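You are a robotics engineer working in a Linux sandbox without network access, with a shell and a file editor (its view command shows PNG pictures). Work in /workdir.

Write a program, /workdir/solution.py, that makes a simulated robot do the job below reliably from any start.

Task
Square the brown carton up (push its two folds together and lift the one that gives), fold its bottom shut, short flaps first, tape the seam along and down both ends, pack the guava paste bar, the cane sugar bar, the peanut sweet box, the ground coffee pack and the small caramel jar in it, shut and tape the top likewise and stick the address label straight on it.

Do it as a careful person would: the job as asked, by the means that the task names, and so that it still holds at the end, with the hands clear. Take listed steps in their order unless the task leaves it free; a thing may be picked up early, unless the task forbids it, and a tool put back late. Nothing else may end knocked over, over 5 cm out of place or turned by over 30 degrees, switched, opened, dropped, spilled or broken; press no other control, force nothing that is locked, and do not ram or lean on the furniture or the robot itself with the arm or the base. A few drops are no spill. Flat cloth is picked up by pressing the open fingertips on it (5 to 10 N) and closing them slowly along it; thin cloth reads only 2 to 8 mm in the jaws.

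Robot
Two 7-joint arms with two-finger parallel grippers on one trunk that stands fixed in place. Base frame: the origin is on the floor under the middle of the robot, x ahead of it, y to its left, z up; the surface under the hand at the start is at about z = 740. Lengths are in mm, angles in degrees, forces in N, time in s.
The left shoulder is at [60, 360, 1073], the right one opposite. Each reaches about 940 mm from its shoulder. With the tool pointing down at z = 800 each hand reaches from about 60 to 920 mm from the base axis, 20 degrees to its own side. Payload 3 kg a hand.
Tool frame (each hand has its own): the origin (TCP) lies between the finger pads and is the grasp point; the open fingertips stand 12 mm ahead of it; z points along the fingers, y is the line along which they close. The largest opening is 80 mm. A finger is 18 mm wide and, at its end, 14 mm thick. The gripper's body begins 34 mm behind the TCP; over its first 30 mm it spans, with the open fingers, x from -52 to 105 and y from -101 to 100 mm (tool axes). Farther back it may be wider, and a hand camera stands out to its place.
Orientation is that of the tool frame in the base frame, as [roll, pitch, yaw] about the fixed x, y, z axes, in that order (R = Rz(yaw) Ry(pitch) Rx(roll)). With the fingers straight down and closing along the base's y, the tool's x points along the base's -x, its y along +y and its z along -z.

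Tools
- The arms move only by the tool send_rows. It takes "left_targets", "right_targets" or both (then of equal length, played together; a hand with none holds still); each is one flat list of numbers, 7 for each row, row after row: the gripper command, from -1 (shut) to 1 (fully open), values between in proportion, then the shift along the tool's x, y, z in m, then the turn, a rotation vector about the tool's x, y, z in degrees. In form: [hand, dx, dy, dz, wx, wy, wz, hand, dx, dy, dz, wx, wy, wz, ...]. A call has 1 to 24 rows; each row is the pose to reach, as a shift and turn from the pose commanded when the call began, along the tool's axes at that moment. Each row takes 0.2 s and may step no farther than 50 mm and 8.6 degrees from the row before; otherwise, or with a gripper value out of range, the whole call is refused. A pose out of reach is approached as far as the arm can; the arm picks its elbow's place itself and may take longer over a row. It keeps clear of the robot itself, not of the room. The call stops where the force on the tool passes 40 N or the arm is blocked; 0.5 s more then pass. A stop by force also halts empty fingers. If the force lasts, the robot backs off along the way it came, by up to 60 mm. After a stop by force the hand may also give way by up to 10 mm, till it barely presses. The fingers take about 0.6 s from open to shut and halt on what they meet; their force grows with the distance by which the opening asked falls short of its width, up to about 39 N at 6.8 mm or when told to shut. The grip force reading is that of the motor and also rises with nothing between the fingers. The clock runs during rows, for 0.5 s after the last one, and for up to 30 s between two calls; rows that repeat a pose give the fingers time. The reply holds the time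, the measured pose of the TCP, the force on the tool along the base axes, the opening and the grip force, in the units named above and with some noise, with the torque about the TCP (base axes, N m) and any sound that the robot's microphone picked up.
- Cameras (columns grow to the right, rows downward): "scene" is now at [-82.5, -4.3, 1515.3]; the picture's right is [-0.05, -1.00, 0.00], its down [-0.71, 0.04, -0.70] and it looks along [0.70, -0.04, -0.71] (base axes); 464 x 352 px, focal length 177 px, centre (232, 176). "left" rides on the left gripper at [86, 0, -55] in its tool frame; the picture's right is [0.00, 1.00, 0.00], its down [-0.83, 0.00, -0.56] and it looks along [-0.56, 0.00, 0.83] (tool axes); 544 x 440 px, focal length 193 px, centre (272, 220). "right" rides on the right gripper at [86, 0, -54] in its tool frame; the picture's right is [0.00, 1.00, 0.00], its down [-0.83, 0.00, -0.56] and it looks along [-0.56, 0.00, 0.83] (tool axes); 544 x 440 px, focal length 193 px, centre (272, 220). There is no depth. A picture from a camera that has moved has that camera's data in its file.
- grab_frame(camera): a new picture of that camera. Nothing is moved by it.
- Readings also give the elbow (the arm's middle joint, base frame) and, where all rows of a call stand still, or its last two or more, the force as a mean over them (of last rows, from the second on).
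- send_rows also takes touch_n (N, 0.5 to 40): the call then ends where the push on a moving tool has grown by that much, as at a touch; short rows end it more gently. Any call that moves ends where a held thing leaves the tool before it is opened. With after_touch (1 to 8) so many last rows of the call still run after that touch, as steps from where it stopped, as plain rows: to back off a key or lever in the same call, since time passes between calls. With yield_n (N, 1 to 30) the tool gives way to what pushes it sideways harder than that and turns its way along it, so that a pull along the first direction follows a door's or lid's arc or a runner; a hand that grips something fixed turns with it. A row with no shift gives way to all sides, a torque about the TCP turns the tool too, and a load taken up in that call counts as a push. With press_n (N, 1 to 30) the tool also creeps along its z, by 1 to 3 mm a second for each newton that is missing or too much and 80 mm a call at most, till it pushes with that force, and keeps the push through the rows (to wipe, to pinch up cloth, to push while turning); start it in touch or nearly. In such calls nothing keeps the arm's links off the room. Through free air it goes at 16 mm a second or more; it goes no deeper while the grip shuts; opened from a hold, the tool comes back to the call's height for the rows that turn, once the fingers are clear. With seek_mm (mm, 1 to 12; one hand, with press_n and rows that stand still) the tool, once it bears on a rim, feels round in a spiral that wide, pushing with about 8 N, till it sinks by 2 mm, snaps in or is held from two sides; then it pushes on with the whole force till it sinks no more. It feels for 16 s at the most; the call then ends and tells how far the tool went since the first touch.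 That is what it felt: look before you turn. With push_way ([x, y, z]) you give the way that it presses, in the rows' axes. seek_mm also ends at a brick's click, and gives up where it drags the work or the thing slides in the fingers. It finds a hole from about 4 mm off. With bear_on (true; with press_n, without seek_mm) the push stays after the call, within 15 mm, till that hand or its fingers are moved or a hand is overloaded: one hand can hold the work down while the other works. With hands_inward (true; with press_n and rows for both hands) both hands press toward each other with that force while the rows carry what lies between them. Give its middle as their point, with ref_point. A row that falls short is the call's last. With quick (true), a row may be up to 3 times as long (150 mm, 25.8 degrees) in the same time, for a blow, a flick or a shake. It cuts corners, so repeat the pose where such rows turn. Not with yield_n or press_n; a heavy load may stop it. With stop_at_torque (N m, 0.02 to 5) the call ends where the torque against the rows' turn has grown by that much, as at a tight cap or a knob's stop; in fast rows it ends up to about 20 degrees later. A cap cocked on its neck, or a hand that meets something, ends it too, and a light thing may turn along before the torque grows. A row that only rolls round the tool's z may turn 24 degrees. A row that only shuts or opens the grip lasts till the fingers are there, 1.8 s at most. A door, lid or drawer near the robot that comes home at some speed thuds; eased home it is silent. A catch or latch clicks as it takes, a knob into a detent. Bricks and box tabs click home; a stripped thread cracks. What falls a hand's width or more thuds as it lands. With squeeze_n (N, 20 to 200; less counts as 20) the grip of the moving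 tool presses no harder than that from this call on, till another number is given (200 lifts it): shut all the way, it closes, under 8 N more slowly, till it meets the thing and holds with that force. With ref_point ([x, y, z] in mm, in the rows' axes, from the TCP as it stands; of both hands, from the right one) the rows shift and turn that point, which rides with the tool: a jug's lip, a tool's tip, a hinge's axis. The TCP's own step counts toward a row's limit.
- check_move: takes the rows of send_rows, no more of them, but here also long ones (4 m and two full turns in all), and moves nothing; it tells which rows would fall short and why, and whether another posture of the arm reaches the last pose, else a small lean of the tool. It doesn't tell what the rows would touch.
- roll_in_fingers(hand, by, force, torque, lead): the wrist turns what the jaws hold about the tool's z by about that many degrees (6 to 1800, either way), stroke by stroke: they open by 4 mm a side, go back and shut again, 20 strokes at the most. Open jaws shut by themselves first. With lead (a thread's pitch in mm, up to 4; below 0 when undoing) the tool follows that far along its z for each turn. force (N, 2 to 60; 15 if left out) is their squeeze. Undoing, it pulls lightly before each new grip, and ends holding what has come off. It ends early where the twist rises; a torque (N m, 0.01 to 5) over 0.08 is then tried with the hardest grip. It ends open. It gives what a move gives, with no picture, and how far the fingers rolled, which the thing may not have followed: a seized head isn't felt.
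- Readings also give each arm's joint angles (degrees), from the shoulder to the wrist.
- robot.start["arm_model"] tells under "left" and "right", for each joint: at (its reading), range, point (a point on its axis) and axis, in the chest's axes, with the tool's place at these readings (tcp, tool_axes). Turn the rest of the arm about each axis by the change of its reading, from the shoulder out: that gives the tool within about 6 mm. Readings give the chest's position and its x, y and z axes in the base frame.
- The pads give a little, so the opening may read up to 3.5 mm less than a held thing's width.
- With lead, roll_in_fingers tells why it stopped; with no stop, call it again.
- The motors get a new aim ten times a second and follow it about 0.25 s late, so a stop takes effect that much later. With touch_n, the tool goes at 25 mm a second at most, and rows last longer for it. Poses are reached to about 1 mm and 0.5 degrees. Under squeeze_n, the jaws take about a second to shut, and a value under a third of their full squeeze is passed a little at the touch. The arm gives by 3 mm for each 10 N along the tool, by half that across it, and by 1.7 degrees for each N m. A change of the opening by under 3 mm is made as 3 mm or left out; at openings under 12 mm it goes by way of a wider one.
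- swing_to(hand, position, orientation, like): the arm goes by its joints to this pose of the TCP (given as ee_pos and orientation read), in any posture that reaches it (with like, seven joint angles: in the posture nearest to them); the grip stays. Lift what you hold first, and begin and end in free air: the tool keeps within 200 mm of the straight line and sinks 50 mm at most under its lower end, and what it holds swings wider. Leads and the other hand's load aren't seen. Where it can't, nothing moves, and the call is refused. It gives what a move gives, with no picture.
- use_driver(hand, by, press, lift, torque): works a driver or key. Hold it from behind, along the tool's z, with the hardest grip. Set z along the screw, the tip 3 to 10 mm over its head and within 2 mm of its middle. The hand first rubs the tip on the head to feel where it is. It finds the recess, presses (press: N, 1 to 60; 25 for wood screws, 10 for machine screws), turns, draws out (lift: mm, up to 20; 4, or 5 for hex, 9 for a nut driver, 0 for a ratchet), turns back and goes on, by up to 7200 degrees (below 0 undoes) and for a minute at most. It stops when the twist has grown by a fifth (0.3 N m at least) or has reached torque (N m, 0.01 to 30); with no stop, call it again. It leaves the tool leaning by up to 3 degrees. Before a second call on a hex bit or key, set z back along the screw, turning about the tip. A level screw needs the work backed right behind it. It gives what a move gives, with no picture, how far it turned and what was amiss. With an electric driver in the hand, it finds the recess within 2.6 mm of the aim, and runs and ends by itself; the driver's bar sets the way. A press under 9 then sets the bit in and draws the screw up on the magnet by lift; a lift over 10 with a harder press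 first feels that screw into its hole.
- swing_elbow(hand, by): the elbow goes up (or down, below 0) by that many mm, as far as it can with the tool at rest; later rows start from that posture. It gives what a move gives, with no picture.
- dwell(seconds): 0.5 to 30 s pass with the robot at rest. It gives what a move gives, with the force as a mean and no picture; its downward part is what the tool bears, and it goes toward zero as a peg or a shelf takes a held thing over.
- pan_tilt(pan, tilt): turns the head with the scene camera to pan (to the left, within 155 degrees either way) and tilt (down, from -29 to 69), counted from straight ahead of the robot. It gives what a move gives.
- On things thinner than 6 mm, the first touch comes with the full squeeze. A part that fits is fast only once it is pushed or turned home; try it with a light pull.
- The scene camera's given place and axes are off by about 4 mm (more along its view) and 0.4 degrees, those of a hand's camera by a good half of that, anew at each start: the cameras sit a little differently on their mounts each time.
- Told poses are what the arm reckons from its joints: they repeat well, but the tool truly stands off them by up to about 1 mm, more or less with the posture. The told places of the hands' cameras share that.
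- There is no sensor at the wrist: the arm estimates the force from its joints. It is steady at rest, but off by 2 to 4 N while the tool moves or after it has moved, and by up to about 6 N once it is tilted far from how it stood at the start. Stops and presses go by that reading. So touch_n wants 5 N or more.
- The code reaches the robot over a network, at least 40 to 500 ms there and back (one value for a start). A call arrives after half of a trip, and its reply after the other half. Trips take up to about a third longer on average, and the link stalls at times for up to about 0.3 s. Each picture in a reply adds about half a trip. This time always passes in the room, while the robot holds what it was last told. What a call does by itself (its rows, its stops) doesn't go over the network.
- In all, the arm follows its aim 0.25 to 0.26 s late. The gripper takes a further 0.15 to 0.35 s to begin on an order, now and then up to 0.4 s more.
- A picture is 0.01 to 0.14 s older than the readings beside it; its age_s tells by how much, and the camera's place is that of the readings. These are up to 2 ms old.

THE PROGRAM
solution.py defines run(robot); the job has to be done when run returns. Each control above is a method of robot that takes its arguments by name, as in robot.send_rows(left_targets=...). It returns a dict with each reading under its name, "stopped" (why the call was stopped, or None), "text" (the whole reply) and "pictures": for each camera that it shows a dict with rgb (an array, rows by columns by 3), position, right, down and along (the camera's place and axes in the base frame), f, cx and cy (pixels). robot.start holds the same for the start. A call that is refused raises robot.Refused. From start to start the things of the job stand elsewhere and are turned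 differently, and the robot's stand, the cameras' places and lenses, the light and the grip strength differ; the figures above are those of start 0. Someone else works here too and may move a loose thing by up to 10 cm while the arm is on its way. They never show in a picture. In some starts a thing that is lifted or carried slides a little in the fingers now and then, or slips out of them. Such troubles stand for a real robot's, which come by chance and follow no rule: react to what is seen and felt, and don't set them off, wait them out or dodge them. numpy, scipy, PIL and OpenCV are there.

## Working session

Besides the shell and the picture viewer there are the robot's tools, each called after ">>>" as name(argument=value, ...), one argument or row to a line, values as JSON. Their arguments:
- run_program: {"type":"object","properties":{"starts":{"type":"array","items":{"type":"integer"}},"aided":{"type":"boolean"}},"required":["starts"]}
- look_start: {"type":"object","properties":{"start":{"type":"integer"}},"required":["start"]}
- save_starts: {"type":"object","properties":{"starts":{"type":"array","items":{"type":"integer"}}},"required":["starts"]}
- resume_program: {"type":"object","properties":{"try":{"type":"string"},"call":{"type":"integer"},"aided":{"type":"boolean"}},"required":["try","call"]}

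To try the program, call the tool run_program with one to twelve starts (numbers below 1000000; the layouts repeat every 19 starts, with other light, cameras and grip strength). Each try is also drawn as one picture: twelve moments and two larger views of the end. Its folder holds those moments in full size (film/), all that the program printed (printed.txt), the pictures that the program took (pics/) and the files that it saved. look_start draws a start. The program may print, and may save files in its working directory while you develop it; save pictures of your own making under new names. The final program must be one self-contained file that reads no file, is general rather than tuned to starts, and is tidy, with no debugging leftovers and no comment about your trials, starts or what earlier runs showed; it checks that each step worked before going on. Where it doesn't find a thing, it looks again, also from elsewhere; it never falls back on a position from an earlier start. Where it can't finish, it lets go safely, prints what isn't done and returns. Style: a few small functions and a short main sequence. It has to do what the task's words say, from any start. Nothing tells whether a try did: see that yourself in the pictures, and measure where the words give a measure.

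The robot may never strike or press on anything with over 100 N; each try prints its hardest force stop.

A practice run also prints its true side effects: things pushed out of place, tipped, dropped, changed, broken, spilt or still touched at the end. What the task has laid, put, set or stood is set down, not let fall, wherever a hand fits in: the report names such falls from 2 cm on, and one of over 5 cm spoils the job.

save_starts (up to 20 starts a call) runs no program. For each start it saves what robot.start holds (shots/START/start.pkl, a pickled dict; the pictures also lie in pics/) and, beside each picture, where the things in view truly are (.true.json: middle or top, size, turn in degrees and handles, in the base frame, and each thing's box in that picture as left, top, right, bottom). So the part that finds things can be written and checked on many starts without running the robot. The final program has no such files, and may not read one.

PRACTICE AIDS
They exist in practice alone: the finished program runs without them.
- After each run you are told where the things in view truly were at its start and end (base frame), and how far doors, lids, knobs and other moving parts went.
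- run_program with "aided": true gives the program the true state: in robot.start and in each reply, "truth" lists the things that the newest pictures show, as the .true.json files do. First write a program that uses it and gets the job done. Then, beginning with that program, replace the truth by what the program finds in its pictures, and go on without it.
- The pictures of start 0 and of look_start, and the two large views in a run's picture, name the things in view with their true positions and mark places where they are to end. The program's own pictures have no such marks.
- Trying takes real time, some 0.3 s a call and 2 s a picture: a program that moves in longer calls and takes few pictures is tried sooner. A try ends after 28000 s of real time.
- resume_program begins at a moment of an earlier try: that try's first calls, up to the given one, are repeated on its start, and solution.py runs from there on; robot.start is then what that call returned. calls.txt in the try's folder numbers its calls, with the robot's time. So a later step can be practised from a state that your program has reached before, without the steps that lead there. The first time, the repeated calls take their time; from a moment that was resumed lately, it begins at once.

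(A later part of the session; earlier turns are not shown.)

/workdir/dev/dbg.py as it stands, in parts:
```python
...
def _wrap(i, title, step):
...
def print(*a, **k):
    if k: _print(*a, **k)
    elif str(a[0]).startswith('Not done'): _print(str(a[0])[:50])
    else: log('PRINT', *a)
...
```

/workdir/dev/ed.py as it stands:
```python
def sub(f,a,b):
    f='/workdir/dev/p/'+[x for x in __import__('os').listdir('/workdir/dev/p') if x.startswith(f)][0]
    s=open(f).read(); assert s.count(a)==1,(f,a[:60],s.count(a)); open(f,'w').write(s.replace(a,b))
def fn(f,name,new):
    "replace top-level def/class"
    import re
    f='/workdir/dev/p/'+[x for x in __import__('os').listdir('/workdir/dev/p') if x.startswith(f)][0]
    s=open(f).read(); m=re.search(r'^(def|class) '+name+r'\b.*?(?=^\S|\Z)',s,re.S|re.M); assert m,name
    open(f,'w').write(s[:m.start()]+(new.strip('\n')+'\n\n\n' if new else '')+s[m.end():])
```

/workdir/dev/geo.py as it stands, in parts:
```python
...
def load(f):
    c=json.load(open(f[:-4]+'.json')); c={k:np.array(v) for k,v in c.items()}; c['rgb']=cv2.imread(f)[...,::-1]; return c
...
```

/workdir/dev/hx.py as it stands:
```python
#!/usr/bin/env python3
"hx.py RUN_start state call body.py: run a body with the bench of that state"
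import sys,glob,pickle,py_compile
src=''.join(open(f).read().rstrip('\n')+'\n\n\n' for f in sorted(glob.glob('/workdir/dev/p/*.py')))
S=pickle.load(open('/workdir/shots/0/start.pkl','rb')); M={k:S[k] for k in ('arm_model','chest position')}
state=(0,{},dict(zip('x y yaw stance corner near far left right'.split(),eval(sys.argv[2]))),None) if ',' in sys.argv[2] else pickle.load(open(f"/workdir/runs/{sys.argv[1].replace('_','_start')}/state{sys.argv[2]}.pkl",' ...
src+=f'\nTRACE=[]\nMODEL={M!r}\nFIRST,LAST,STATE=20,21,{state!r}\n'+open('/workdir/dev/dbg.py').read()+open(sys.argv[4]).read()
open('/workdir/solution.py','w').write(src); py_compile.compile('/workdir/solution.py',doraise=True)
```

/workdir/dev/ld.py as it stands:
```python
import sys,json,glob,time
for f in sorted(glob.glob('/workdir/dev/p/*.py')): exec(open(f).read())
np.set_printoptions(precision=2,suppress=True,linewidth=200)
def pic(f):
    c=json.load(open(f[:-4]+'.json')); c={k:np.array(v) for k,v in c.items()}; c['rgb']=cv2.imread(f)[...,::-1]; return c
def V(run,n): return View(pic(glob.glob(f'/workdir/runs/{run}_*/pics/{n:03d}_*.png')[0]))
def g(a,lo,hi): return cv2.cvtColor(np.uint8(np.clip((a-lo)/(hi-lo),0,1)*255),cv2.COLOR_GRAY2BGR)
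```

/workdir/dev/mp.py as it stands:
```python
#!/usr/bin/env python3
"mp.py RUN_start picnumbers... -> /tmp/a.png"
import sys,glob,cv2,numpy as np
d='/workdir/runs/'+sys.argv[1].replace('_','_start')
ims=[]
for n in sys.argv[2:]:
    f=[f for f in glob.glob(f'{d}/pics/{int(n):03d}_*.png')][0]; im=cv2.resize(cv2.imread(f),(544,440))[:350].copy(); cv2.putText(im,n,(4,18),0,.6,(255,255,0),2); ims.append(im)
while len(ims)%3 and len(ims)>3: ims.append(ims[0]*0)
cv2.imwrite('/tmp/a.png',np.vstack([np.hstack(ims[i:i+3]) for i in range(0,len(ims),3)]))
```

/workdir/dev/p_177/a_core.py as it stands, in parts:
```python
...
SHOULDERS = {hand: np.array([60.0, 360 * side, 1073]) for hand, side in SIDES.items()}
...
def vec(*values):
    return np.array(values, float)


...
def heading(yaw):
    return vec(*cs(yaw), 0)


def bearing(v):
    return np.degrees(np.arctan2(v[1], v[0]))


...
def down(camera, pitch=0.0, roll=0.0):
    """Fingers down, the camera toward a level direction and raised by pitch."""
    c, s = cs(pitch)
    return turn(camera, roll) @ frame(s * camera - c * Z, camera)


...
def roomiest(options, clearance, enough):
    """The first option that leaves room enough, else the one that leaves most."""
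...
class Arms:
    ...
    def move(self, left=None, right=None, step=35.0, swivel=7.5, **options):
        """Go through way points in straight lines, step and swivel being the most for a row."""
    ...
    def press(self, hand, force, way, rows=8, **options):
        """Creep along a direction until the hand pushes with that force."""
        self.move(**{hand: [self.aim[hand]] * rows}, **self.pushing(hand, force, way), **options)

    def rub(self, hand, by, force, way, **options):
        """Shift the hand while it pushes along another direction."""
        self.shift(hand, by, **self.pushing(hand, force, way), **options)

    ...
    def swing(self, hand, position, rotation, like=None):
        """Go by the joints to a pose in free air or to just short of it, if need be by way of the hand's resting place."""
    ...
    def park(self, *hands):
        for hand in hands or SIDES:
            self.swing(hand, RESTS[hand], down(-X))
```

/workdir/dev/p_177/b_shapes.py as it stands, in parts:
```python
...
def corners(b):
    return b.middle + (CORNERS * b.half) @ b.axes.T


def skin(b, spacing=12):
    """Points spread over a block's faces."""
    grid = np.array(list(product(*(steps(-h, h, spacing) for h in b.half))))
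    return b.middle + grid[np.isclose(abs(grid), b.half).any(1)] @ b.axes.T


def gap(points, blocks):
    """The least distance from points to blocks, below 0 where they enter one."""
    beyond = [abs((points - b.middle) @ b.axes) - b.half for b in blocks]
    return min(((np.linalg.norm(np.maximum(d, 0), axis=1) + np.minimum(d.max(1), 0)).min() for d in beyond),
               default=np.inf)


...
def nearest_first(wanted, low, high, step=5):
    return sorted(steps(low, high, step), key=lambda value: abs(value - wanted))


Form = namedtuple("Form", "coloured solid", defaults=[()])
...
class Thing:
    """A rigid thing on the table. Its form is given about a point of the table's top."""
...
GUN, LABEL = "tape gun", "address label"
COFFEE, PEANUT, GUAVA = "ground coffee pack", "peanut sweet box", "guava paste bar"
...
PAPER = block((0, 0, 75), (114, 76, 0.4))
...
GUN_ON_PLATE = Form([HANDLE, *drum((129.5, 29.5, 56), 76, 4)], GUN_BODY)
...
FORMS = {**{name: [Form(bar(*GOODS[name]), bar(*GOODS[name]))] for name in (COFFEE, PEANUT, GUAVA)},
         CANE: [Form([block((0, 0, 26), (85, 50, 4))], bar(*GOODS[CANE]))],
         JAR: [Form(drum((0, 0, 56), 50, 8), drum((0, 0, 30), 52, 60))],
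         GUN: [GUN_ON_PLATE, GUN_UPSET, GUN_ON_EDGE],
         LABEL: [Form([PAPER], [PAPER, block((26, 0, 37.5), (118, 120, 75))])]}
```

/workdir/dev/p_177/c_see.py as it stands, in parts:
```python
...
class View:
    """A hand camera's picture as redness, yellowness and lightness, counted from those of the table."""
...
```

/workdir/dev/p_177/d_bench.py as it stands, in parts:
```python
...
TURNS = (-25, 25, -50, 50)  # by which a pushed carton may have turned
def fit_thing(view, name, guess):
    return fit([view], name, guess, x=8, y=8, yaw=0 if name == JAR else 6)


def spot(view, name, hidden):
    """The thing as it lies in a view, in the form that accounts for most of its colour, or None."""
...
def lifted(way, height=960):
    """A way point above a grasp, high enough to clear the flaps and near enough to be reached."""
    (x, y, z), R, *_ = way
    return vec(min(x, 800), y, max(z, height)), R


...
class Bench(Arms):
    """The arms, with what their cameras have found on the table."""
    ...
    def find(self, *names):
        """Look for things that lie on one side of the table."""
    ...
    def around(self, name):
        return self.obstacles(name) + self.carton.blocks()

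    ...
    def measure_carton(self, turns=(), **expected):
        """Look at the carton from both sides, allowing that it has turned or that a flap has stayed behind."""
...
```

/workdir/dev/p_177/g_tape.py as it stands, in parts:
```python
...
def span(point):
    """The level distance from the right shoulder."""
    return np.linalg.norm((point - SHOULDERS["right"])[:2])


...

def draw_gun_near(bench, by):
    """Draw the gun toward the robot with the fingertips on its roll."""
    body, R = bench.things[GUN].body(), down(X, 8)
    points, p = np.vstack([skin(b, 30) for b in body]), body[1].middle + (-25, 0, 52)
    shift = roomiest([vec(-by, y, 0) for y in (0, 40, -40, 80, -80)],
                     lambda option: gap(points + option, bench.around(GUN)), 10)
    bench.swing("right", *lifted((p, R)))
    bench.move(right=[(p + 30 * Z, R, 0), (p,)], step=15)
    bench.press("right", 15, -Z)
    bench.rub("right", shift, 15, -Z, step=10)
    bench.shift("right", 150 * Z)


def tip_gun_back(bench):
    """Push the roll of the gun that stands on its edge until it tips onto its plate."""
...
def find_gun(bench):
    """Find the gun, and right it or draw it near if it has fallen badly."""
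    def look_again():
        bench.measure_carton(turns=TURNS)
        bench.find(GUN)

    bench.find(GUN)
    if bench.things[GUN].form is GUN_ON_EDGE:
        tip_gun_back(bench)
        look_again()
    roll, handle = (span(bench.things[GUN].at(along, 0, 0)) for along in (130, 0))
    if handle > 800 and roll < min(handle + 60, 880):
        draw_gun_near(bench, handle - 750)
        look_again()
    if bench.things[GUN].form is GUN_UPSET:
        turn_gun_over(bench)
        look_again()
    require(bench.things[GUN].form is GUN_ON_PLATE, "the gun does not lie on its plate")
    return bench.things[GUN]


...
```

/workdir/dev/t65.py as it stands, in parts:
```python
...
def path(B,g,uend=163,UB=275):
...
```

```bash
cd /workdir/dev && cat > e1.py <<'E'
from ed import *
fn('g_','draw_gun_near','''
def draw_gun_near(bench, by):
    """Draw the gun toward the robot with the fingertips on its roll, the hand as upright as its reach allows."""
    body = bench.things[GUN].body()
    points, p = np.vstack([skin(b, 30) for b in body]), body[1].middle + (-30, 0, 52)
    R = down(X, np.interp(span(p), (800, 890), (8, 40)))
    shift = roomiest([vec(-part * by, y, 0) for part in (1, 0.75, 0.5) for y in nearest_first(0, -160, 160, 40)],
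                     lambda option: gap(points + option, bench.around(GUN)), 10)
    bench.swing("right", *lifted((p, R)))
    bench.move(right=[(p + 30 * Z, R, 0), (p,)], step=15)
    bench.press("right", 15, -Z)
    bench.rub("right", shift, 15, -Z, step=10)
    bench.shift("right", 150 * Z)
''')
sub('g_',"roll < min(handle + 60, 880)","roll < min(handle + 60, 960)")
E
PYTHONPATH=. python e1.py
cat > body1.py <<'E'

_init2 = Bench.__init__
def init2(self, robot):
    _init2(self, robot)
    self.gun_place = Thing(632.25, -338.25, 1.875, GUN_ON_PLATE); self.things[GUN] = self.gun_place; self.fallen = True
Bench.__init__ = init2
def prep(bench):
    bench.park(); bench.measure_carton(turns=TURNS); bench.find(LABEL)
def fin(bench):
    for c in ('scene','right'): bench.robot.grab_frame(camera=c)
STEPS = [(t, _wrap(i, t, s)) for i, (t, s) in enumerate([('prep', prep), ('tape', tape_shut), ('fin', fin)])]
E
./hx.py 177_209 "630,-17,-46,'bottom up',90,90,90,90,90" 163 body1.py
```

```text
{'x': 630, 'y': -17, 'yaw': -46, 'stance': 'bottom up', 'corner': 90, 'near': 90, 'far': 90, 'left': 90, 'right': 90}
```

>>> resume_program(
  try="177_start209",
  call=163,
  aided=true,
)

```text
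start 209: the program ran to its end; ended at 556 s after 109 calls; force stops 0; side effects: none; picture: runs/178_start209/film.png
truly, at the start (base frame, mm): guava paste bar middle [575.0, 258.0, 756.0], turned -54.0 degrees; brown carton inside top [665.0, 75.0, 828.0], turned -90.0 degrees; cane sugar bar middle [755.0, 309.0, 754.0], turned -83.0 degrees; peanut sweet box middle [847.0, 295.0, 757.0], turned 52.0 degrees; ground coffee pack middle [794.0, 488.0, 759.0], turned 75.0 degrees; small caramel jar middle [665.0, 386.0, 770.0], turned -84.0 degrees; address label middle [695.0, -485.0, 815.0], turned -90.0 degrees; brown carton back bottom flap middle [616.0, -95.0, 752.0], turned to 0.0 degrees (shut 90.0, open 0.0); brown carton back wall middle [710.0, -95.0, 752.0], turned to 178.0 degrees (shut 90.0, open 0.0); brown carton front bottom flap middle [616.0, 75.0, 742.0], turned to 0.0 degrees (shut 90.0, open 0.0); brown carton left bottom flap middle [620.0, 110.0, 749.0], turned to 0.0 degrees (shut 90.0, open 0.0); red tape gun middle [724.0, -316.0, 769.0], turned 2.0 degrees; brown carton back top flap middle [804.0, -95.0, 752.0], turned to 0.0 degrees (shut 90.0, open 0.0); brown carton left wall middle [710.0, 110.0, 749.0], turned to 2.0 degrees (shut 90.0, open 0.0); brown carton front top flap middle [804.0, 75.0, 742.0], turned to 0.0 degrees (shut 90.0, open 0.0)
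truly, at the end (base frame, mm): brown carton middle [689.0, 36.0, 876.0], turned 141.0 degrees; guava paste bar middle [600.0, 488.0, 756.0], turned -90.0 degrees; brown carton inside top [634.0, -31.0, 921.0], turned 141.0 degrees; cane sugar bar middle [755.0, 309.0, 754.0], turned -83.0 degrees; peanut sweet box middle [847.0, 295.0, 757.0], turned 52.0 degrees; ground coffee pack middle [794.0, 488.0, 759.0], turned 75.0 degrees; small caramel jar middle [665.0, 386.0, 770.0], turned -84.0 degrees; address label middle [695.0, -485.0, 815.0], turned -90.0 degrees; brown carton right bottom flap middle [570.0, 20.0, 923.0], turned to 90.0 degrees (shut 90.0, open 0.0); brown carton left bottom flap middle [693.0, -78.0, 923.0], turned to 90.0 degrees (shut 90.0, open 0.0); brown carton right wall middle [537.0, 48.0, 876.0], turned to 87.8 degrees (shut 90.0, open 0.0); brown carton left wall middle [725.0, -107.0, 876.0], turned to 87.8 degrees (shut 90.0, open 0.0); brown carton back bottom flap middle [601.0, -61.0, 927.0], turned to 90.1 degrees (shut 90.0, open 0.0); brown carton front bottom flap middle [662.0, 2.0, 927.0], turned to 90.3 degrees (shut 90.0, open 0.0); brown carton back wall middle [574.0, -94.0, 876.0], turned to 92.2 degrees (shut 90.0, open 0.0); brown carton right top flap middle [538.0, 48.0, 787.0], turned to -0.0 degrees (shut 90.0, open 0.0)
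truly, parts that move: brown carton back bottom flap turns from 90 (shut) to 0 (open) degrees: 0 at the start, -89.3 to 90.4 on the way, 90.1 at the end; brown carton back wall turns from 90 (shut) to 0 (open) degrees: 178 at the start, 45 to 178 on the way, 92.2 at the end; brown carton front bottom flap turns from 90 (shut) to 0 (open) degrees: 0 at the start, -109 to 90.3 on the way, 90.3 at the end; brown carton left bottom flap turns from 90 (shut) to 0 (open) degrees: 0 at the start, 0 to 123.9 on the way, 90 at the end; brown carton back top flap turns from 90 (shut) to 0 (open) degrees: 0 at the start, 0 to 1.1 on the way, 0.3 at the end; brown carton left wall turns from 90 (shut) to 0 (open) degrees: 2 at the start, 2 to 135 on the way, 87.8 at the end; brown carton front top flap turns from 90 (shut) to 0 (open) degrees: 0 at the start, -0.2 to 1.9 on the way, 0.7 at the end; brown carton left top flap turns from 90 (shut) to 0 (open) degrees: 0 at the start, -0.2 to 0 on the way, -0.2 at the end
```

```bash
cd /workdir/dev; cut -c1-190 ../runs/178_start209/log.txt | head -75
```

```text
STEP 0 prep n=163 t=335
  164 t338 swing>arrive l[620 330 1099] F[-2 -1 -4] w79.9 q[4 1 -1 113 0 66 3]
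  165 t342 swing>arrive r[621 -330 1100] F[0 2 0] w29.9 q[1 1 2 113 0 66 3]
  166 t344 swing>arrive l[600 203 1190] F[-2 -1 -2] w79.9 q[8 -3 1 107 23 73 -87]
  167 t347 swing>arrive r[600 -237 1190] F[1 -1 1] w29.9 q[4 -4 2 108 23 75 -90]
FIT 168 card 0.98 bottom up 629 -16 -46.4 c88 flaps [90 53 90 106] | true in [628 -21 921] yaw 134.0 bw [562 -77 876] bbf=90 btf=1 fbf=90 ftf=1 lbf=90 lw=88 rbf=90
  170 t352 swing>arrive r[620 -330 1100] F[0 1 0] w29.9 q[1 1 2 113 0 66 3]
FIT 171 address  1.00 694 -488 -1 | err -1.0 -3.2 -0.6 tilt 0
STEP 1 tape n=171 t=352
FIT 172 tape gun 0.21 901 -322 57
FIT 172 tape gun 0.82 980 -156 -104
FIT 172 tape gun 0.50 448 -784 -180
FIT 172 tape gun 0.88 978 -213 -56
FIT 172 tape gun 0.88 978 -213 -56
FIT 172 tape gun 0.88 978 -213 -56
FIT 172 tape gun 0.19 897 -310 83
FIT 172 tape gun 0.89 996 -152 58
FIT 172 tape gun 0.89 996 -152 58
  173 t356 swing>arrive r[700 -480 1059] F[-1 1 0] w29.9 q[-11 19 0 95 0 66 -11]
FIT 174 tape gun 0.87 1060 -262 139
FIT 174 tape gun 0.71 1002 -139 -108
FIT 174 tape gun 0.33 896 -76 -82
FIT 174 tape gun 0.30 972 -260 -147
FIT 174 tape gun 0.90 998 -152 58
FIT 174 tape gun 0.95 990 -180 -26
FIT 174 tape gun 0.73 1028 -294 144
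FIT 174 tape gun 0.73 1028 -294 144
FIT 174 tape gun 0.73 1028 -294 144
  175 t360 swing>arrive r[800 -261 1100] F[-1 0 0] w29.9 q[12 29 -5 77 1 62 8]
FIT 176 tape gun 0.86 1038 -290 126 | err 2.5 -2.0 -1.0 tilt 0
FIT 176 tape gun 0.78 1038 -284 122 | err 2.0 3.5 -4.5 tilt 0
FIT 176 tape gun 0.78 1038 -284 122 | err 2.0 3.5 -4.5 tilt 0
FIT 176 tape gun 0.78 1037 -284 126 | err 1.0 4.0 -1.4 tilt 0
FIT 176 tape gun 0.69 979 -208 -50 | err -57.0 80.5 -177.0 tilt 0
FIT 176 tape gun 0.69 979 -208 -50 | err -57.0 80.5 -177.0 tilt 0
FIT 176 tape gun 0.69 979 -208 -50 | err -57.0 80.5 -177.0 tilt 0
  177 t367 swing>arrive r[800 -202 960] F[-1 0 1] w29.9 q[3 33 10 99 -30 21 -145]
  178 t370 find_gun>draw_gun_near r[908 -202 822] F[-2 0 2] w0.0
  179 t372 draw_gun_near>press r[909 -202 809] F[-5 0 14] w0.0
  180 t378 draw_gun_near>rub r[689 -278 808] F[5 3 13] w0.0
  181 t378 draw_gun_near>rub r[678 -283 808] F[3 2 16] w0.0
  182 t380 find_gun>draw_gun_near r[676 -284 950] F[-1 0 0] w0.0
  183 t381 swing>arrive l[600 203 1190] F[-1 -1 -3] w79.9 q[8 -3 1 107 23 73 -87]
  184 t383 swing>arrive r[600 -236 1191] F[0 0 0] w0.0 q[-6 -4 12 108 24 75 -90]
FIT 185 card 0.98 bottom up 620 -11 -49.8 c88 flaps [90 54 92 114] | true in [618 -15 921] yaw 131.0 bw [548 -67 876] bbf=90 btf=1 fbf=90 ftf=1 lbf=90 lw=88 rbf=90
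  187 t388 swing>arrive r[620 -330 1100] F[-1 -1 2] w0.0 q[-8 1 11 113 0 66 3]
FIT 188 tape gun 0.85 814 -360 130 | err 0.5 -0.5 -1.0 tilt 0
FIT 188 tape gun 0.74 813 -356 130 | err -1.0 3.0 -1.0 tilt 0
FIT 188 tape gun 0.74 813 -356 130 | err -1.0 3.0 -1.0 tilt 0
FIT 188 tape gun 0.79 815 -358 -50 | err 1.0 1.5 179.0 tilt 0
FIT 188 tape gun 0.43 800 -336 -47 | err -14.0 23.0 -178.0 tilt 0
FIT 188 tape gun 0.43 800 -336 -47 | err -14.0 23.0 -178.0 tilt 0
FIT 188 tape gun 0.43 800 -336 -47 | err -14.0 23.0 -178.0 tilt 0
  189 t392 swing>arrive r[782 -321 1005] F[-1 -1 1] w0.0 q[3 35 1 77 -1 68 54]
  190 t394 approach>approach r[783 -321 915] F[2 1 1] w40.0
FIT 191 tape gun 0.91 813 -358 130 | err -1.0 0.5 -1.2 tilt 0
FELT room tape g 23
  192 t395 hold_gun>take r[781 -320 825] F[-2 0 0] w40.0
  193 t397 hold_gun>take r[781 -320 785] F[-1 -1 2] w40.0
  194 t399 take>grip r[781 -320 785] F[-1 -2 2] w22.0
  195 t402 lay_out_for_taping>shift_gun r[781 -320 894] F[-1 1 -2] w22.0
  196 t403 shift_gun>carry r[781 -320 960] F[0 -1 -5] w22.0
  197 t408 swing>arrive r[681 -312 1015] F[0 0 -2] w22.0 q[1 16 4 106 -1 58 -164]
  198 t410 shift_gun>carry r[682 -311 895] F[-1 1 -2] w22.0
  199 t415 shift_gun>lower r[682 -312 786] F[-2 1 1] w21.8
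  200 t417 shift_gun>grip r[682 -312 785] F[-1 1 2] w39.6
  201 t419 lay_out_for_taping>shift_gun r[684 -313 936] F[-1 -1 -1] w39.6
  202 t420 swing>arrive l[610 140 1030] F[0 -3 -3] w79.9 q[15 10 7 112 -1 58 -72]
  203 t423 swing>arrive r[629 -161 1031] F[-1 0 1] w39.6 q[29 12 -10 110 2 59 -68]
  204 t425 lay_out_for_taping>shift_carton l[609 140 990] F[1 -1 -2] w61.8 r[629 -162 989] F[-2 -1 1] w61.6
  205 t426 shift_carton>carry_between l[609 139 917] F[-1 -1 -1] w61.8 r[629 -162 917] F[-1 -1 2] w61.6
  206 t428 shift_carton>carry_between l[609 127 917] F[-1 -2 -2] w49.9 r[631 -149 916] F[-1 1 2] w49.7
  207 t429 shift_carton>carry_between l[608 125 917] F[-2 6 -2] w50.2 r[632 -146 916] F[0 -8 1] w50.2
  208 t431 shift_carton>carry_between l[596 107 916] F[-4 6 -2] w50.2 r[658 -156 916] F[1 -6 2] w50.2
  209 t432 shift_carton>carry_between l[596 123 917] F[-1 -2 -4] w62.0 r[658 -173 917] F[-1 0 0] w62.3
```

View /workdir/runs/178_start209/film.png

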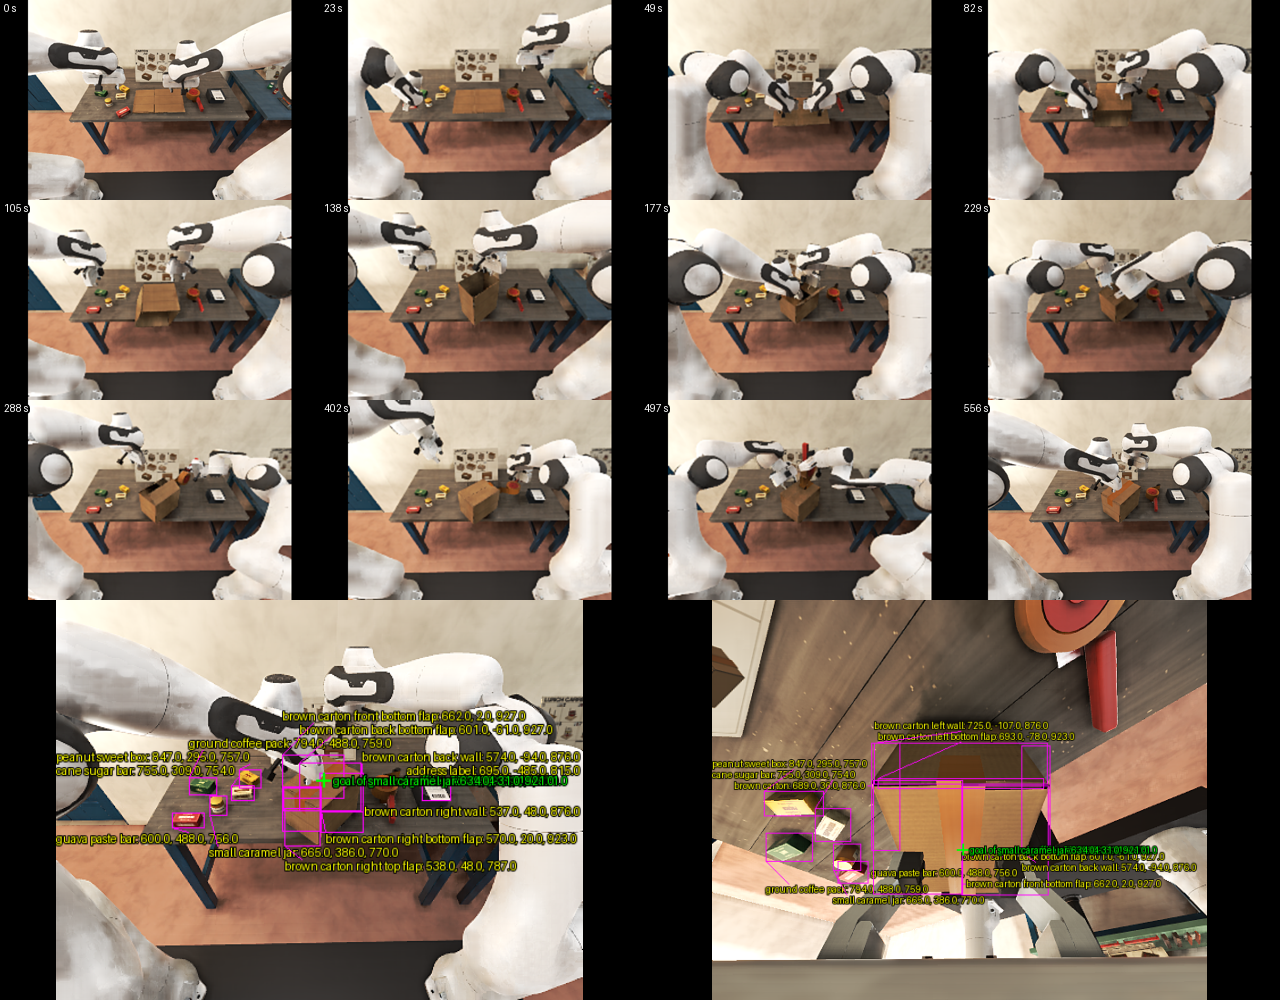

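```bash
cd /workdir/dev && grep -E "FAIL|PRINT|taped" ../runs/178_start209/log.txt; cp -r p p_178; cat ../runs/170_start214/printed.txt | cut -c1-150| head -4; ls ../runs/170_start214/pics | grep png | tail -32 | tr '\n' ' '; cat > t74.py <<'E'
from ld import *
fs=sorted(glob.glob('../runs/170_start214/pics/*_left.png'))
for f in [fs[3]]+fs[-12:-6]:
    v=View(pic(f)); g=spot(v,PEANUT,[])
    print(f[-14:], v.picture['position'], g and (g.x,g.y,g.yaw,np.hypot(g.x-60,g.y-360)))
E
python t74.py; python - <<'E'
import json
d=json.load(open('/workdir/dev/lay.json'))
print(type(d), list(d)[:3] if isinstance(d,dict) else d[0])
E
```

```text
FELT taped 1.00
FELT taped 1.00
FELT taped 1.00
Trouble at 'pack the peanut sweet box': the fingers have missed
Trouble at 'pack the peanut sweet box': the arm finds no way there
Trouble at 'pack the peanut sweet box': the arm finds no way there
Trouble at 'pack the peanut sweet box': the arm finds no way there
460_left.png 461_right.png 464_left.png 465_right.png 467_left.png 469_left.png 471_left.png 474_left.png 494_left.png 495_right.png 498_left.png 499_right.png 501_left.png 503_left.png 505_left.png 508_left.png 528_left.png 529_right.png 532_left.png 533_right.png 535_left.png 537_left.png 539_left.png 542_left.png 562_left.png 563_right.png 566_left.png 567_right.png 569_left.png 571_left.png 573_left.png 576_left.png s/009_left.png [ 614.3  477.9 1114.1] (np.float64(772.75), np.float64(367.5), -84.5, np.float64(712.7894587464099))
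s/528_left.png [ 600.7  295.  1208.2] None
s/532_left.png [ 600.7  295.  1208.2] None
s/535_left.png [ 534.9  328.7 1153.5] (np.float64(773.5), np.float64(372.0), -84.5, np.float64(713.6009038671406))
s/537_left.png [ 614.5  478.9 1113.9] (np.float64(773.0), np.float64(367.25), -85.5, np.float64(713.0368591454442))
s/539_left.png [ 704.5  259.7 1135.4] (np.float64(769.0), np.float64(376.5), -83.375, np.float64(709.1919697796923))
s/542_left.png [ 534.4  329.2 1154. ] (np.float64(774.0), np.float64(373.75), -84.3125, np.float64(714.1323844358271))
<class 'dict'> ['0', '1', '2']
```

```bash
cd /workdir/dev && ./mp.py 170_214 9 535 537 539; cat p/c_see.py | sed -n 60,153p
```

```text
        found = self.evidence(colour)
        return all(self.project(corners(b))[:, 1].max() < len(found) and self.sample(found, skin(b, 8)[None]).max() > 0
                   for b in blocks)

    def covered(self, colour, thing):
        """How many more pixels within a thing's outline have the colour than have not."""
        found = self.evidence(colour)
        return np.sum(found * outline(found.shape, [self.project(corners(b)) for b in thing.blocks()]))

    def sample(self, image, points, outside=0.0):
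        return cv2.remap(image, np.float32(self.project(points)), None, cv2.INTER_LINEAR, borderValue=(outside,) * 3)

    def evidence(self, colour):
        """From -1 to 1 for each pixel: how well it has that colour, print and creases aside."""
        found = np.float32(COLOURS[colour](*self.tints.transpose(2, 0, 1)))
        found = cv2.morphologyEx(found, cv2.MORPH_CLOSE, np.ones((3, 3) if colour == "card" else (7, 7)))
        inside = binary_erosion(binary_fill_holes(found > 0))
        return np.where(inside, np.float32(1), found)


def plane(height, spacing, far, side=720):
    """A grid over the table from its near edge on, at a height."""
    x, y = np.meshgrid(np.arange(520, far, spacing), np.arange(-side, side, spacing), indexing="ij")
    return np.dstack([x, y, np.full(x.shape, height)])


def outline(shape, polygons):
    mask = np.zeros(shape, np.uint8)
    for points in polygons:
        cv2.fillConvexPoly(mask, cv2.convexHull(np.int32(np.clip(points, -1e4, 1e4) * 16)), 1, shift=4)
    return mask


Cover = namedtuple("Cover", "score area thing")


def fit(views, colour, *guesses, **strides):
    """Adjust the named fields of a thing until its outline covers its colour in all views.

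    Of several guesses the first counts, unless a later one comes out clearly better.
    Gives the thing and the share of its outline that has the colour.
    """
    maps = [cv2.resize(view.evidence(colour), None, fx=2, fy=2) for view in views]

    def cover(thing):
        points = np.array([corners(b) for b in thing.blocks()])
        masks = [outline(image.shape, 2 * view.project(points) + 0.5) for view, image in zip(views, maps)]
        areas = [cv2.countNonZero(mask) for mask in masks]
        return Cover(sum(cv2.mean(image, mask)[0] * area for image, mask, area in zip(maps, masks, areas)),
                     sum(areas), thing)

    def climb(thing, scales):
        best = cover(thing)
        for scale in scales:
            for _ in range(12):
                before = best
                for (name, stride), sign in product(strides.items(), (scale, -scale)):
                    moved = replace(best.thing, **{name: getattr(best.thing, name) + sign * stride})
                    best = max(best, cover(moved), key=lambda result: result.score)
                if best is before:
                    break
        return best

    rough = [climb(guess, (1, 1 / 2, 1 / 4)) for guess in guesses]
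    best = max(rough, key=lambda result: result.score + 0.015 * result.area * (result is rough[0]))
    best = climb(best.thing, (1 / 8, 1 / 16, 1 / 32))
    return best.thing, (1 + best.score / max(best.area, 1)) / 2


def search(view, colour, form, yaws, hidden=(), far=970.0, spacing=4):
    """Slide a form over the table at these yaws: where it fits its colour best, and how well."""
    shape = form.coloured
    grid = plane(TABLE + max(corners(b)[:, 2].max() for b in shape), spacing, far)
    found = np.maximum(view.evidence(colour), 0)
    found[outline(found.shape, [view.project(corners(b)) for b in hidden]) > 0] = 0
    found = view.sample(found, grid)
    reach = int(max(np.linalg.norm(corners(b)[:, :2], axis=1).max() for b in shape) / spacing) + 5
    best = (-np.inf, None)
    for yaw in yaws:
        inner = outline((2 * reach + 1,) * 2, [corners(b)[:, 1::-1] / spacing + reach
                                               for b in placed(shape, np.zeros(3), turn(Z, yaw))])
        ring = cv2.dilate(inner, np.ones((7, 7))) - inner
        score = cv2.filter2D(found, -1, inner / inner.sum() - 1.3 * ring / ring.sum(), borderType=cv2.BORDER_CONSTANT)
        if score.max() > best[0]:
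            best = (score.max(), Thing(*grid.reshape(-1, 3)[score.argmax(), :2], yaw, form))
    return best[1], best[0]


def left_edge(view):
    """How far to the left the table's own colour goes."""
    strip = plane(TABLE, 8, 900)
    tints = np.median(view.sample(view.tints, strip, 1.0), axis=0)
    other = (abs(tints) @ (1, 1, 0.4) > 0.22) & (strip[0, :, 1] > 400)
    return strip[0, other, 1].min(initial=720)
```

View /tmp/a.png

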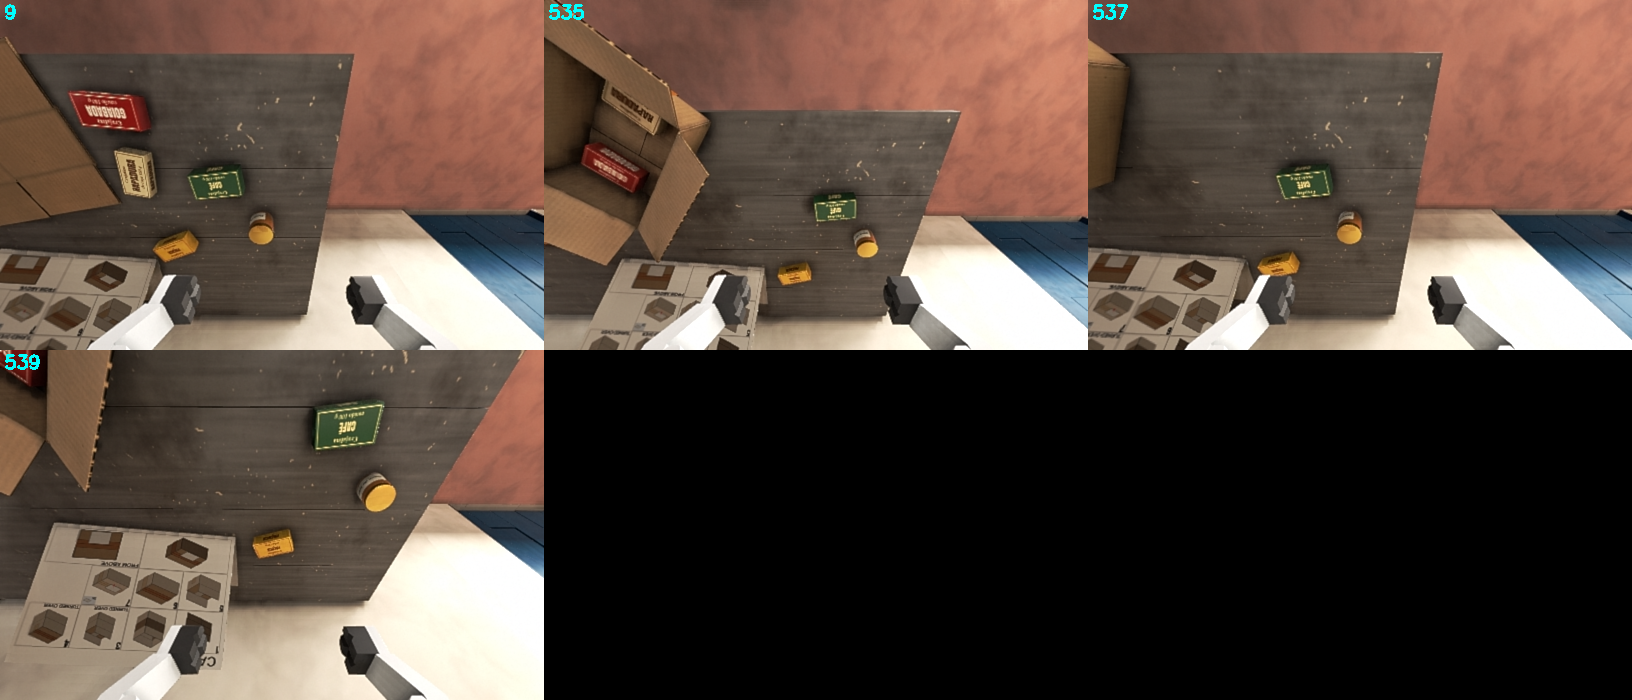

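```bash
cd /workdir/dev && cat > t75.py <<'E'
from ld import *
cof=Thing(773,368,-85,FORMS[COFFEE][0])
for n in (9,535,537,539):
    v=View(pic(f'../runs/170_start214/pics/{n:03d}_left.png')); t=spot(v,PEANUT,cof.body())
    print(n, t and (t.x,t.y,t.yaw,np.hypot(t.x-60,t.y-360), min(np.hypot(*(c-SHOULDERS['left'])[:2]) for c in corners(t.body()[0]))))
d=json.load(open('lay.json'))
print(d['0'])
E
python t75.py
```

```text
9 (np.float64(933.0), np.float64(243.75), -65.4375, np.float64(880.7060023072398), np.float64(838.1185369017198))
535 None
537 None
539 (np.float64(1003.25), np.float64(264.0), -72.75, np.float64(948.1226516121213), np.float64(910.3770256397921))
{'flat': [710.0, -10.0, 0.0], 'guava': [575.0, 258.0, -54.0], 'cane': [755.0, 309.0, -83.0], 'peanut': [847.0, 295.0, 52.0], 'coffee': [794.0, 488.0, 75.0], 'jar': [665.0, 386.0, -84.0], 'label': [695.0, -485.0, 0.0], 'gun': [631.0, -337.0, 2.0]}
```

```bash
cd /workdir/dev && cat p/j_label.py; cat ../runs/177_start205/printed.txt | cut -c1-140; ls ../runs/177_start205/pics | grep png | tail -14 | tr '\n' ' '; tail -45 ../runs/177_start205/calls.txt | awk '{printf "%s:%s(%d) ", $1,$4,$2}'
```

```text
# ---------------------------------------------------------------- the label

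BESIDE_SEAM = -42.0


def along_label(way, slope, aside):
    """Pointing along a level direction and down by slope, one finger above the other, the wrist swung aside."""
    c, s = cs(slope)
    return frame(c * way - s * Z, np.cross(Z, way)) @ turn(Y, aside)


def take_label(bench):
    """Pinch the end that overhangs the feeder and peel the label off. Gives how far the wrist is aside."""
    bench.park("left")
    bench.find(LABEL)
    label = bench.things[LABEL]
    aside = np.interp(label.yaw - bearing(label.at(0, 0, 0) - SHOULDERS["right"]), (-10, 46), (48, 16))
    p, R, opening = bench.approach("right", LABEL, lambda label: (
        label.at(-50.5, 0, 86), along_label(heading(label.yaw), 40, aside), 30), [-25, 20, 0, 115, 80, 55, -14])
    back = -37 * heading(bench.things[LABEL].yaw)
    bench.move(right=[(p + back + 60 * Z, R), (p + back,)])
    bench.move(right=(p,), step=8)
    bench.move(right=[(p + 14 * Z,)] * 2 + [(None, None, 0)] * 6)
    bench.shift("right", 13 * Z, step=6)
    bench.move(right=[(p + 0.2 * back + 77 * Z,), (p + back + 140 * Z,)], step=9)
    bench.shift("right", 100 * Z)
    return aside


def lay_label(bench, aside):
    """Lay the label from its free end on, until the pinched end stands upright and its bend squares it to the hand.

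    Barely open, so that it cannot spring away, the fingers slide down that end and press the label on.
    The front finger then holds it down while the one that it sticks to opens.
    """
    carton = bench.carton

    def held(u, z, slope=55, opening=0):
        R = along_label(carton.u, slope, aside)
        return carton.at(u, BESIDE_SEAM, z) + opening / 2 * R[:, 1], R, opening

    bench.swing("right", vec(640, -300, 1080), down(-Y))
    bench.swing("right", *held(0, 200)[:2], [-5, 17, 38, 120, -100, 22, -120])
    bench.move(right=held(0, 109), step=10)
    bench.move(right=[held(2, 99), held(-26, 79), held(-41, 55), held(-43, 43)], step=5)
    bench.move(right=[held(-36, 43, 72), held(-27, 44, 90)], step=3, swivel=3)
    with suppress(Failed):  # the label may come off the finger by itself
        bench.move(right=[held(-27, 44, 90, 5)] * 4 + [held(-30, 21, 93, 5)], step=3, swivel=3)
        bench.press("right", 8, -Z, rows=7)
    p, R, _ = bench.aim["right"]
    bench.move(right=[(p - back * carton.u, R, 9 + 2 * back) for back in (*range(0, 32, 2), 32, 32)])
    bench.move(right=held(-100, 140, 78, 73), step=10)


def over_label(bench):
    bench.swing("right", bench.carton.at(48, BESIDE_SEAM, 150), down(-bench.carton.u))


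def label_on_top(bench):
    """The label as the right hand sees it lying on the carton, or None."""
    over_label(bench)
    x, y, z = bench.carton.at(0, BESIDE_SEAM, 2)
    guess = Thing(x, y, bench.carton.yaw, Form([PAPER._replace(middle=(z - TABLE) * Z)]))
    label, share = fit_thing(bench.view("right"), LABEL, guess)
    return label if share > 0.85 else None


def place_label(bench):
    if label_on_top(bench):
        return
    aside = take_label(bench)
    for _ in range(3):
        lay_label(bench, aside)
        bench.grip("right", 0)  # its glue may have kept it on the lower finger
        if label_on_top(bench):
            return
    raise Failed("the label is not on the carton")


def press_label_on(bench):
    """Dab it all over, since rubbing would drag the carton along."""
    carton = bench.carton
    over_label(bench)
    for opening, first in ((10, 47), (44, -47)):
        for u in np.linspace(first, -first, 6):
            bench.move(right=[(carton.at(u, BESIDE_SEAM, 24), down(-carton.u), opening)] * 2)
            bench.press("right", 8, -Z, rows=7)
            bench.shift("right", 12 * Z)
    bench.shift("right", 120 * Z)
    label = label_on_top(bench)
    require(label and abs(label.yaw - carton.yaw) < 6, "the label does not lie straight on the carton")


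Trouble at 'pack the ground coffee pack': the fingers have missed
457_right.png 503_left.png 504_right.png 505_left.png 506_right.png 509_left.png 511_right.png 513_right.png 516_right.png 519_right.png 538_right.png 579_right.png 581_right.png 584_right.png 491:send_rows(986) 492:send_rows(987) 493:send_rows(988) 494:send_rows(990) 495:send_rows(991) 496:send_rows(992) 497:send_rows(994) 498:send_rows(994) 499:send_rows(995) 500:send_rows(997) 501:send_rows(998) 502:send_rows(999) 503:send_rows(1001) 504:send_rows(1002) 505:send_rows(1003) 506:send_rows(1005) 507:send_rows(1006) 508:send_rows(1007) 509:send_rows(1009) 510:send_rows(1009) 511:send_rows(1010) 512:send_rows(1012) 513:send_rows(1013) 514:send_rows(1014) 515:send_rows(1016) 516:send_rows(1017) 517:send_rows(1018) 518:send_rows(1020) 519:send_rows(1020) 520:send_rows(1022) 521:swing_to(1022) 522:grab_frame(1023) 523:swing_to(1025) 524:grab_frame(1025) 525:swing_to(1032) 526:send_rows(1033) 527:grab_frame(1033) 528:send_rows(1034) 529:send_rows(1037) 530:send_rows(1038) 531:send_rows(1040) 532:send_rows(1042) 533:send_rows(1044) 534:swing_to(1045) 535:swing_to(1050) 
```

```bash
cd /workdir/dev && ./mp.py 177_205 513 516 519 538 579 584; cat > t76.py <<'E'
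from ld import *
import re,os
for r in sorted(glob.glob('../runs/177_*'))+sorted(glob.glob('../runs/170_*')):
    fs=sorted(glob.glob(r+'/pics/*_right.png'))
    if 'Not done' in open(r+'/printed.txt').read(): continue
    out=[]
    for f in fs[-6:]:
        P=pic(f)
        if abs(P['position'][2]-1046)>12: continue
        v=View(P)
        yaw=bearing(P['right'])
        c=P['position']
        a=heading(yaw-90); 
        for s in (1,-1):
            q=c+s*a*38
            g=Thing(q[0],q[1],bearing(a*s),Form([PAPER._replace(middle=105*Z)]))
            l,sh=fit_thing(v,LABEL,g)
            if sh>.85: out.append(round(float((l.yaw-g.yaw+90)%180-90),1)); break
        else: out.append(None)
    print(os.path.basename(r),out)
E
python t76.py
```

```text
177_start199 [0.2, -0.4]
177_start200 [0.2, 0.0]
177_start203 [-0.6, -0.8]
177_start204 [0.0, -0.2]
177_start205 [-3.6, -3.6]
177_start206 [0.0, 0.0]
177_start210 [None, -0.2, -0.6]
177_start216 [0.0, -0.2]
177_start220 [None, 0.0, -0.2]
177_start230 [-1.1, -1.1]
177_start233 [None, 0.0, 0.4]
170_start189 [0.8, 0.2]
170_start190 [-0.2, -0.4]
170_start191 [0.0, 0.0]
170_start196 [0.0, 0.0]
170_start198 [0.0, 0.8]
170_start202 [0.0, 0.4]
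```

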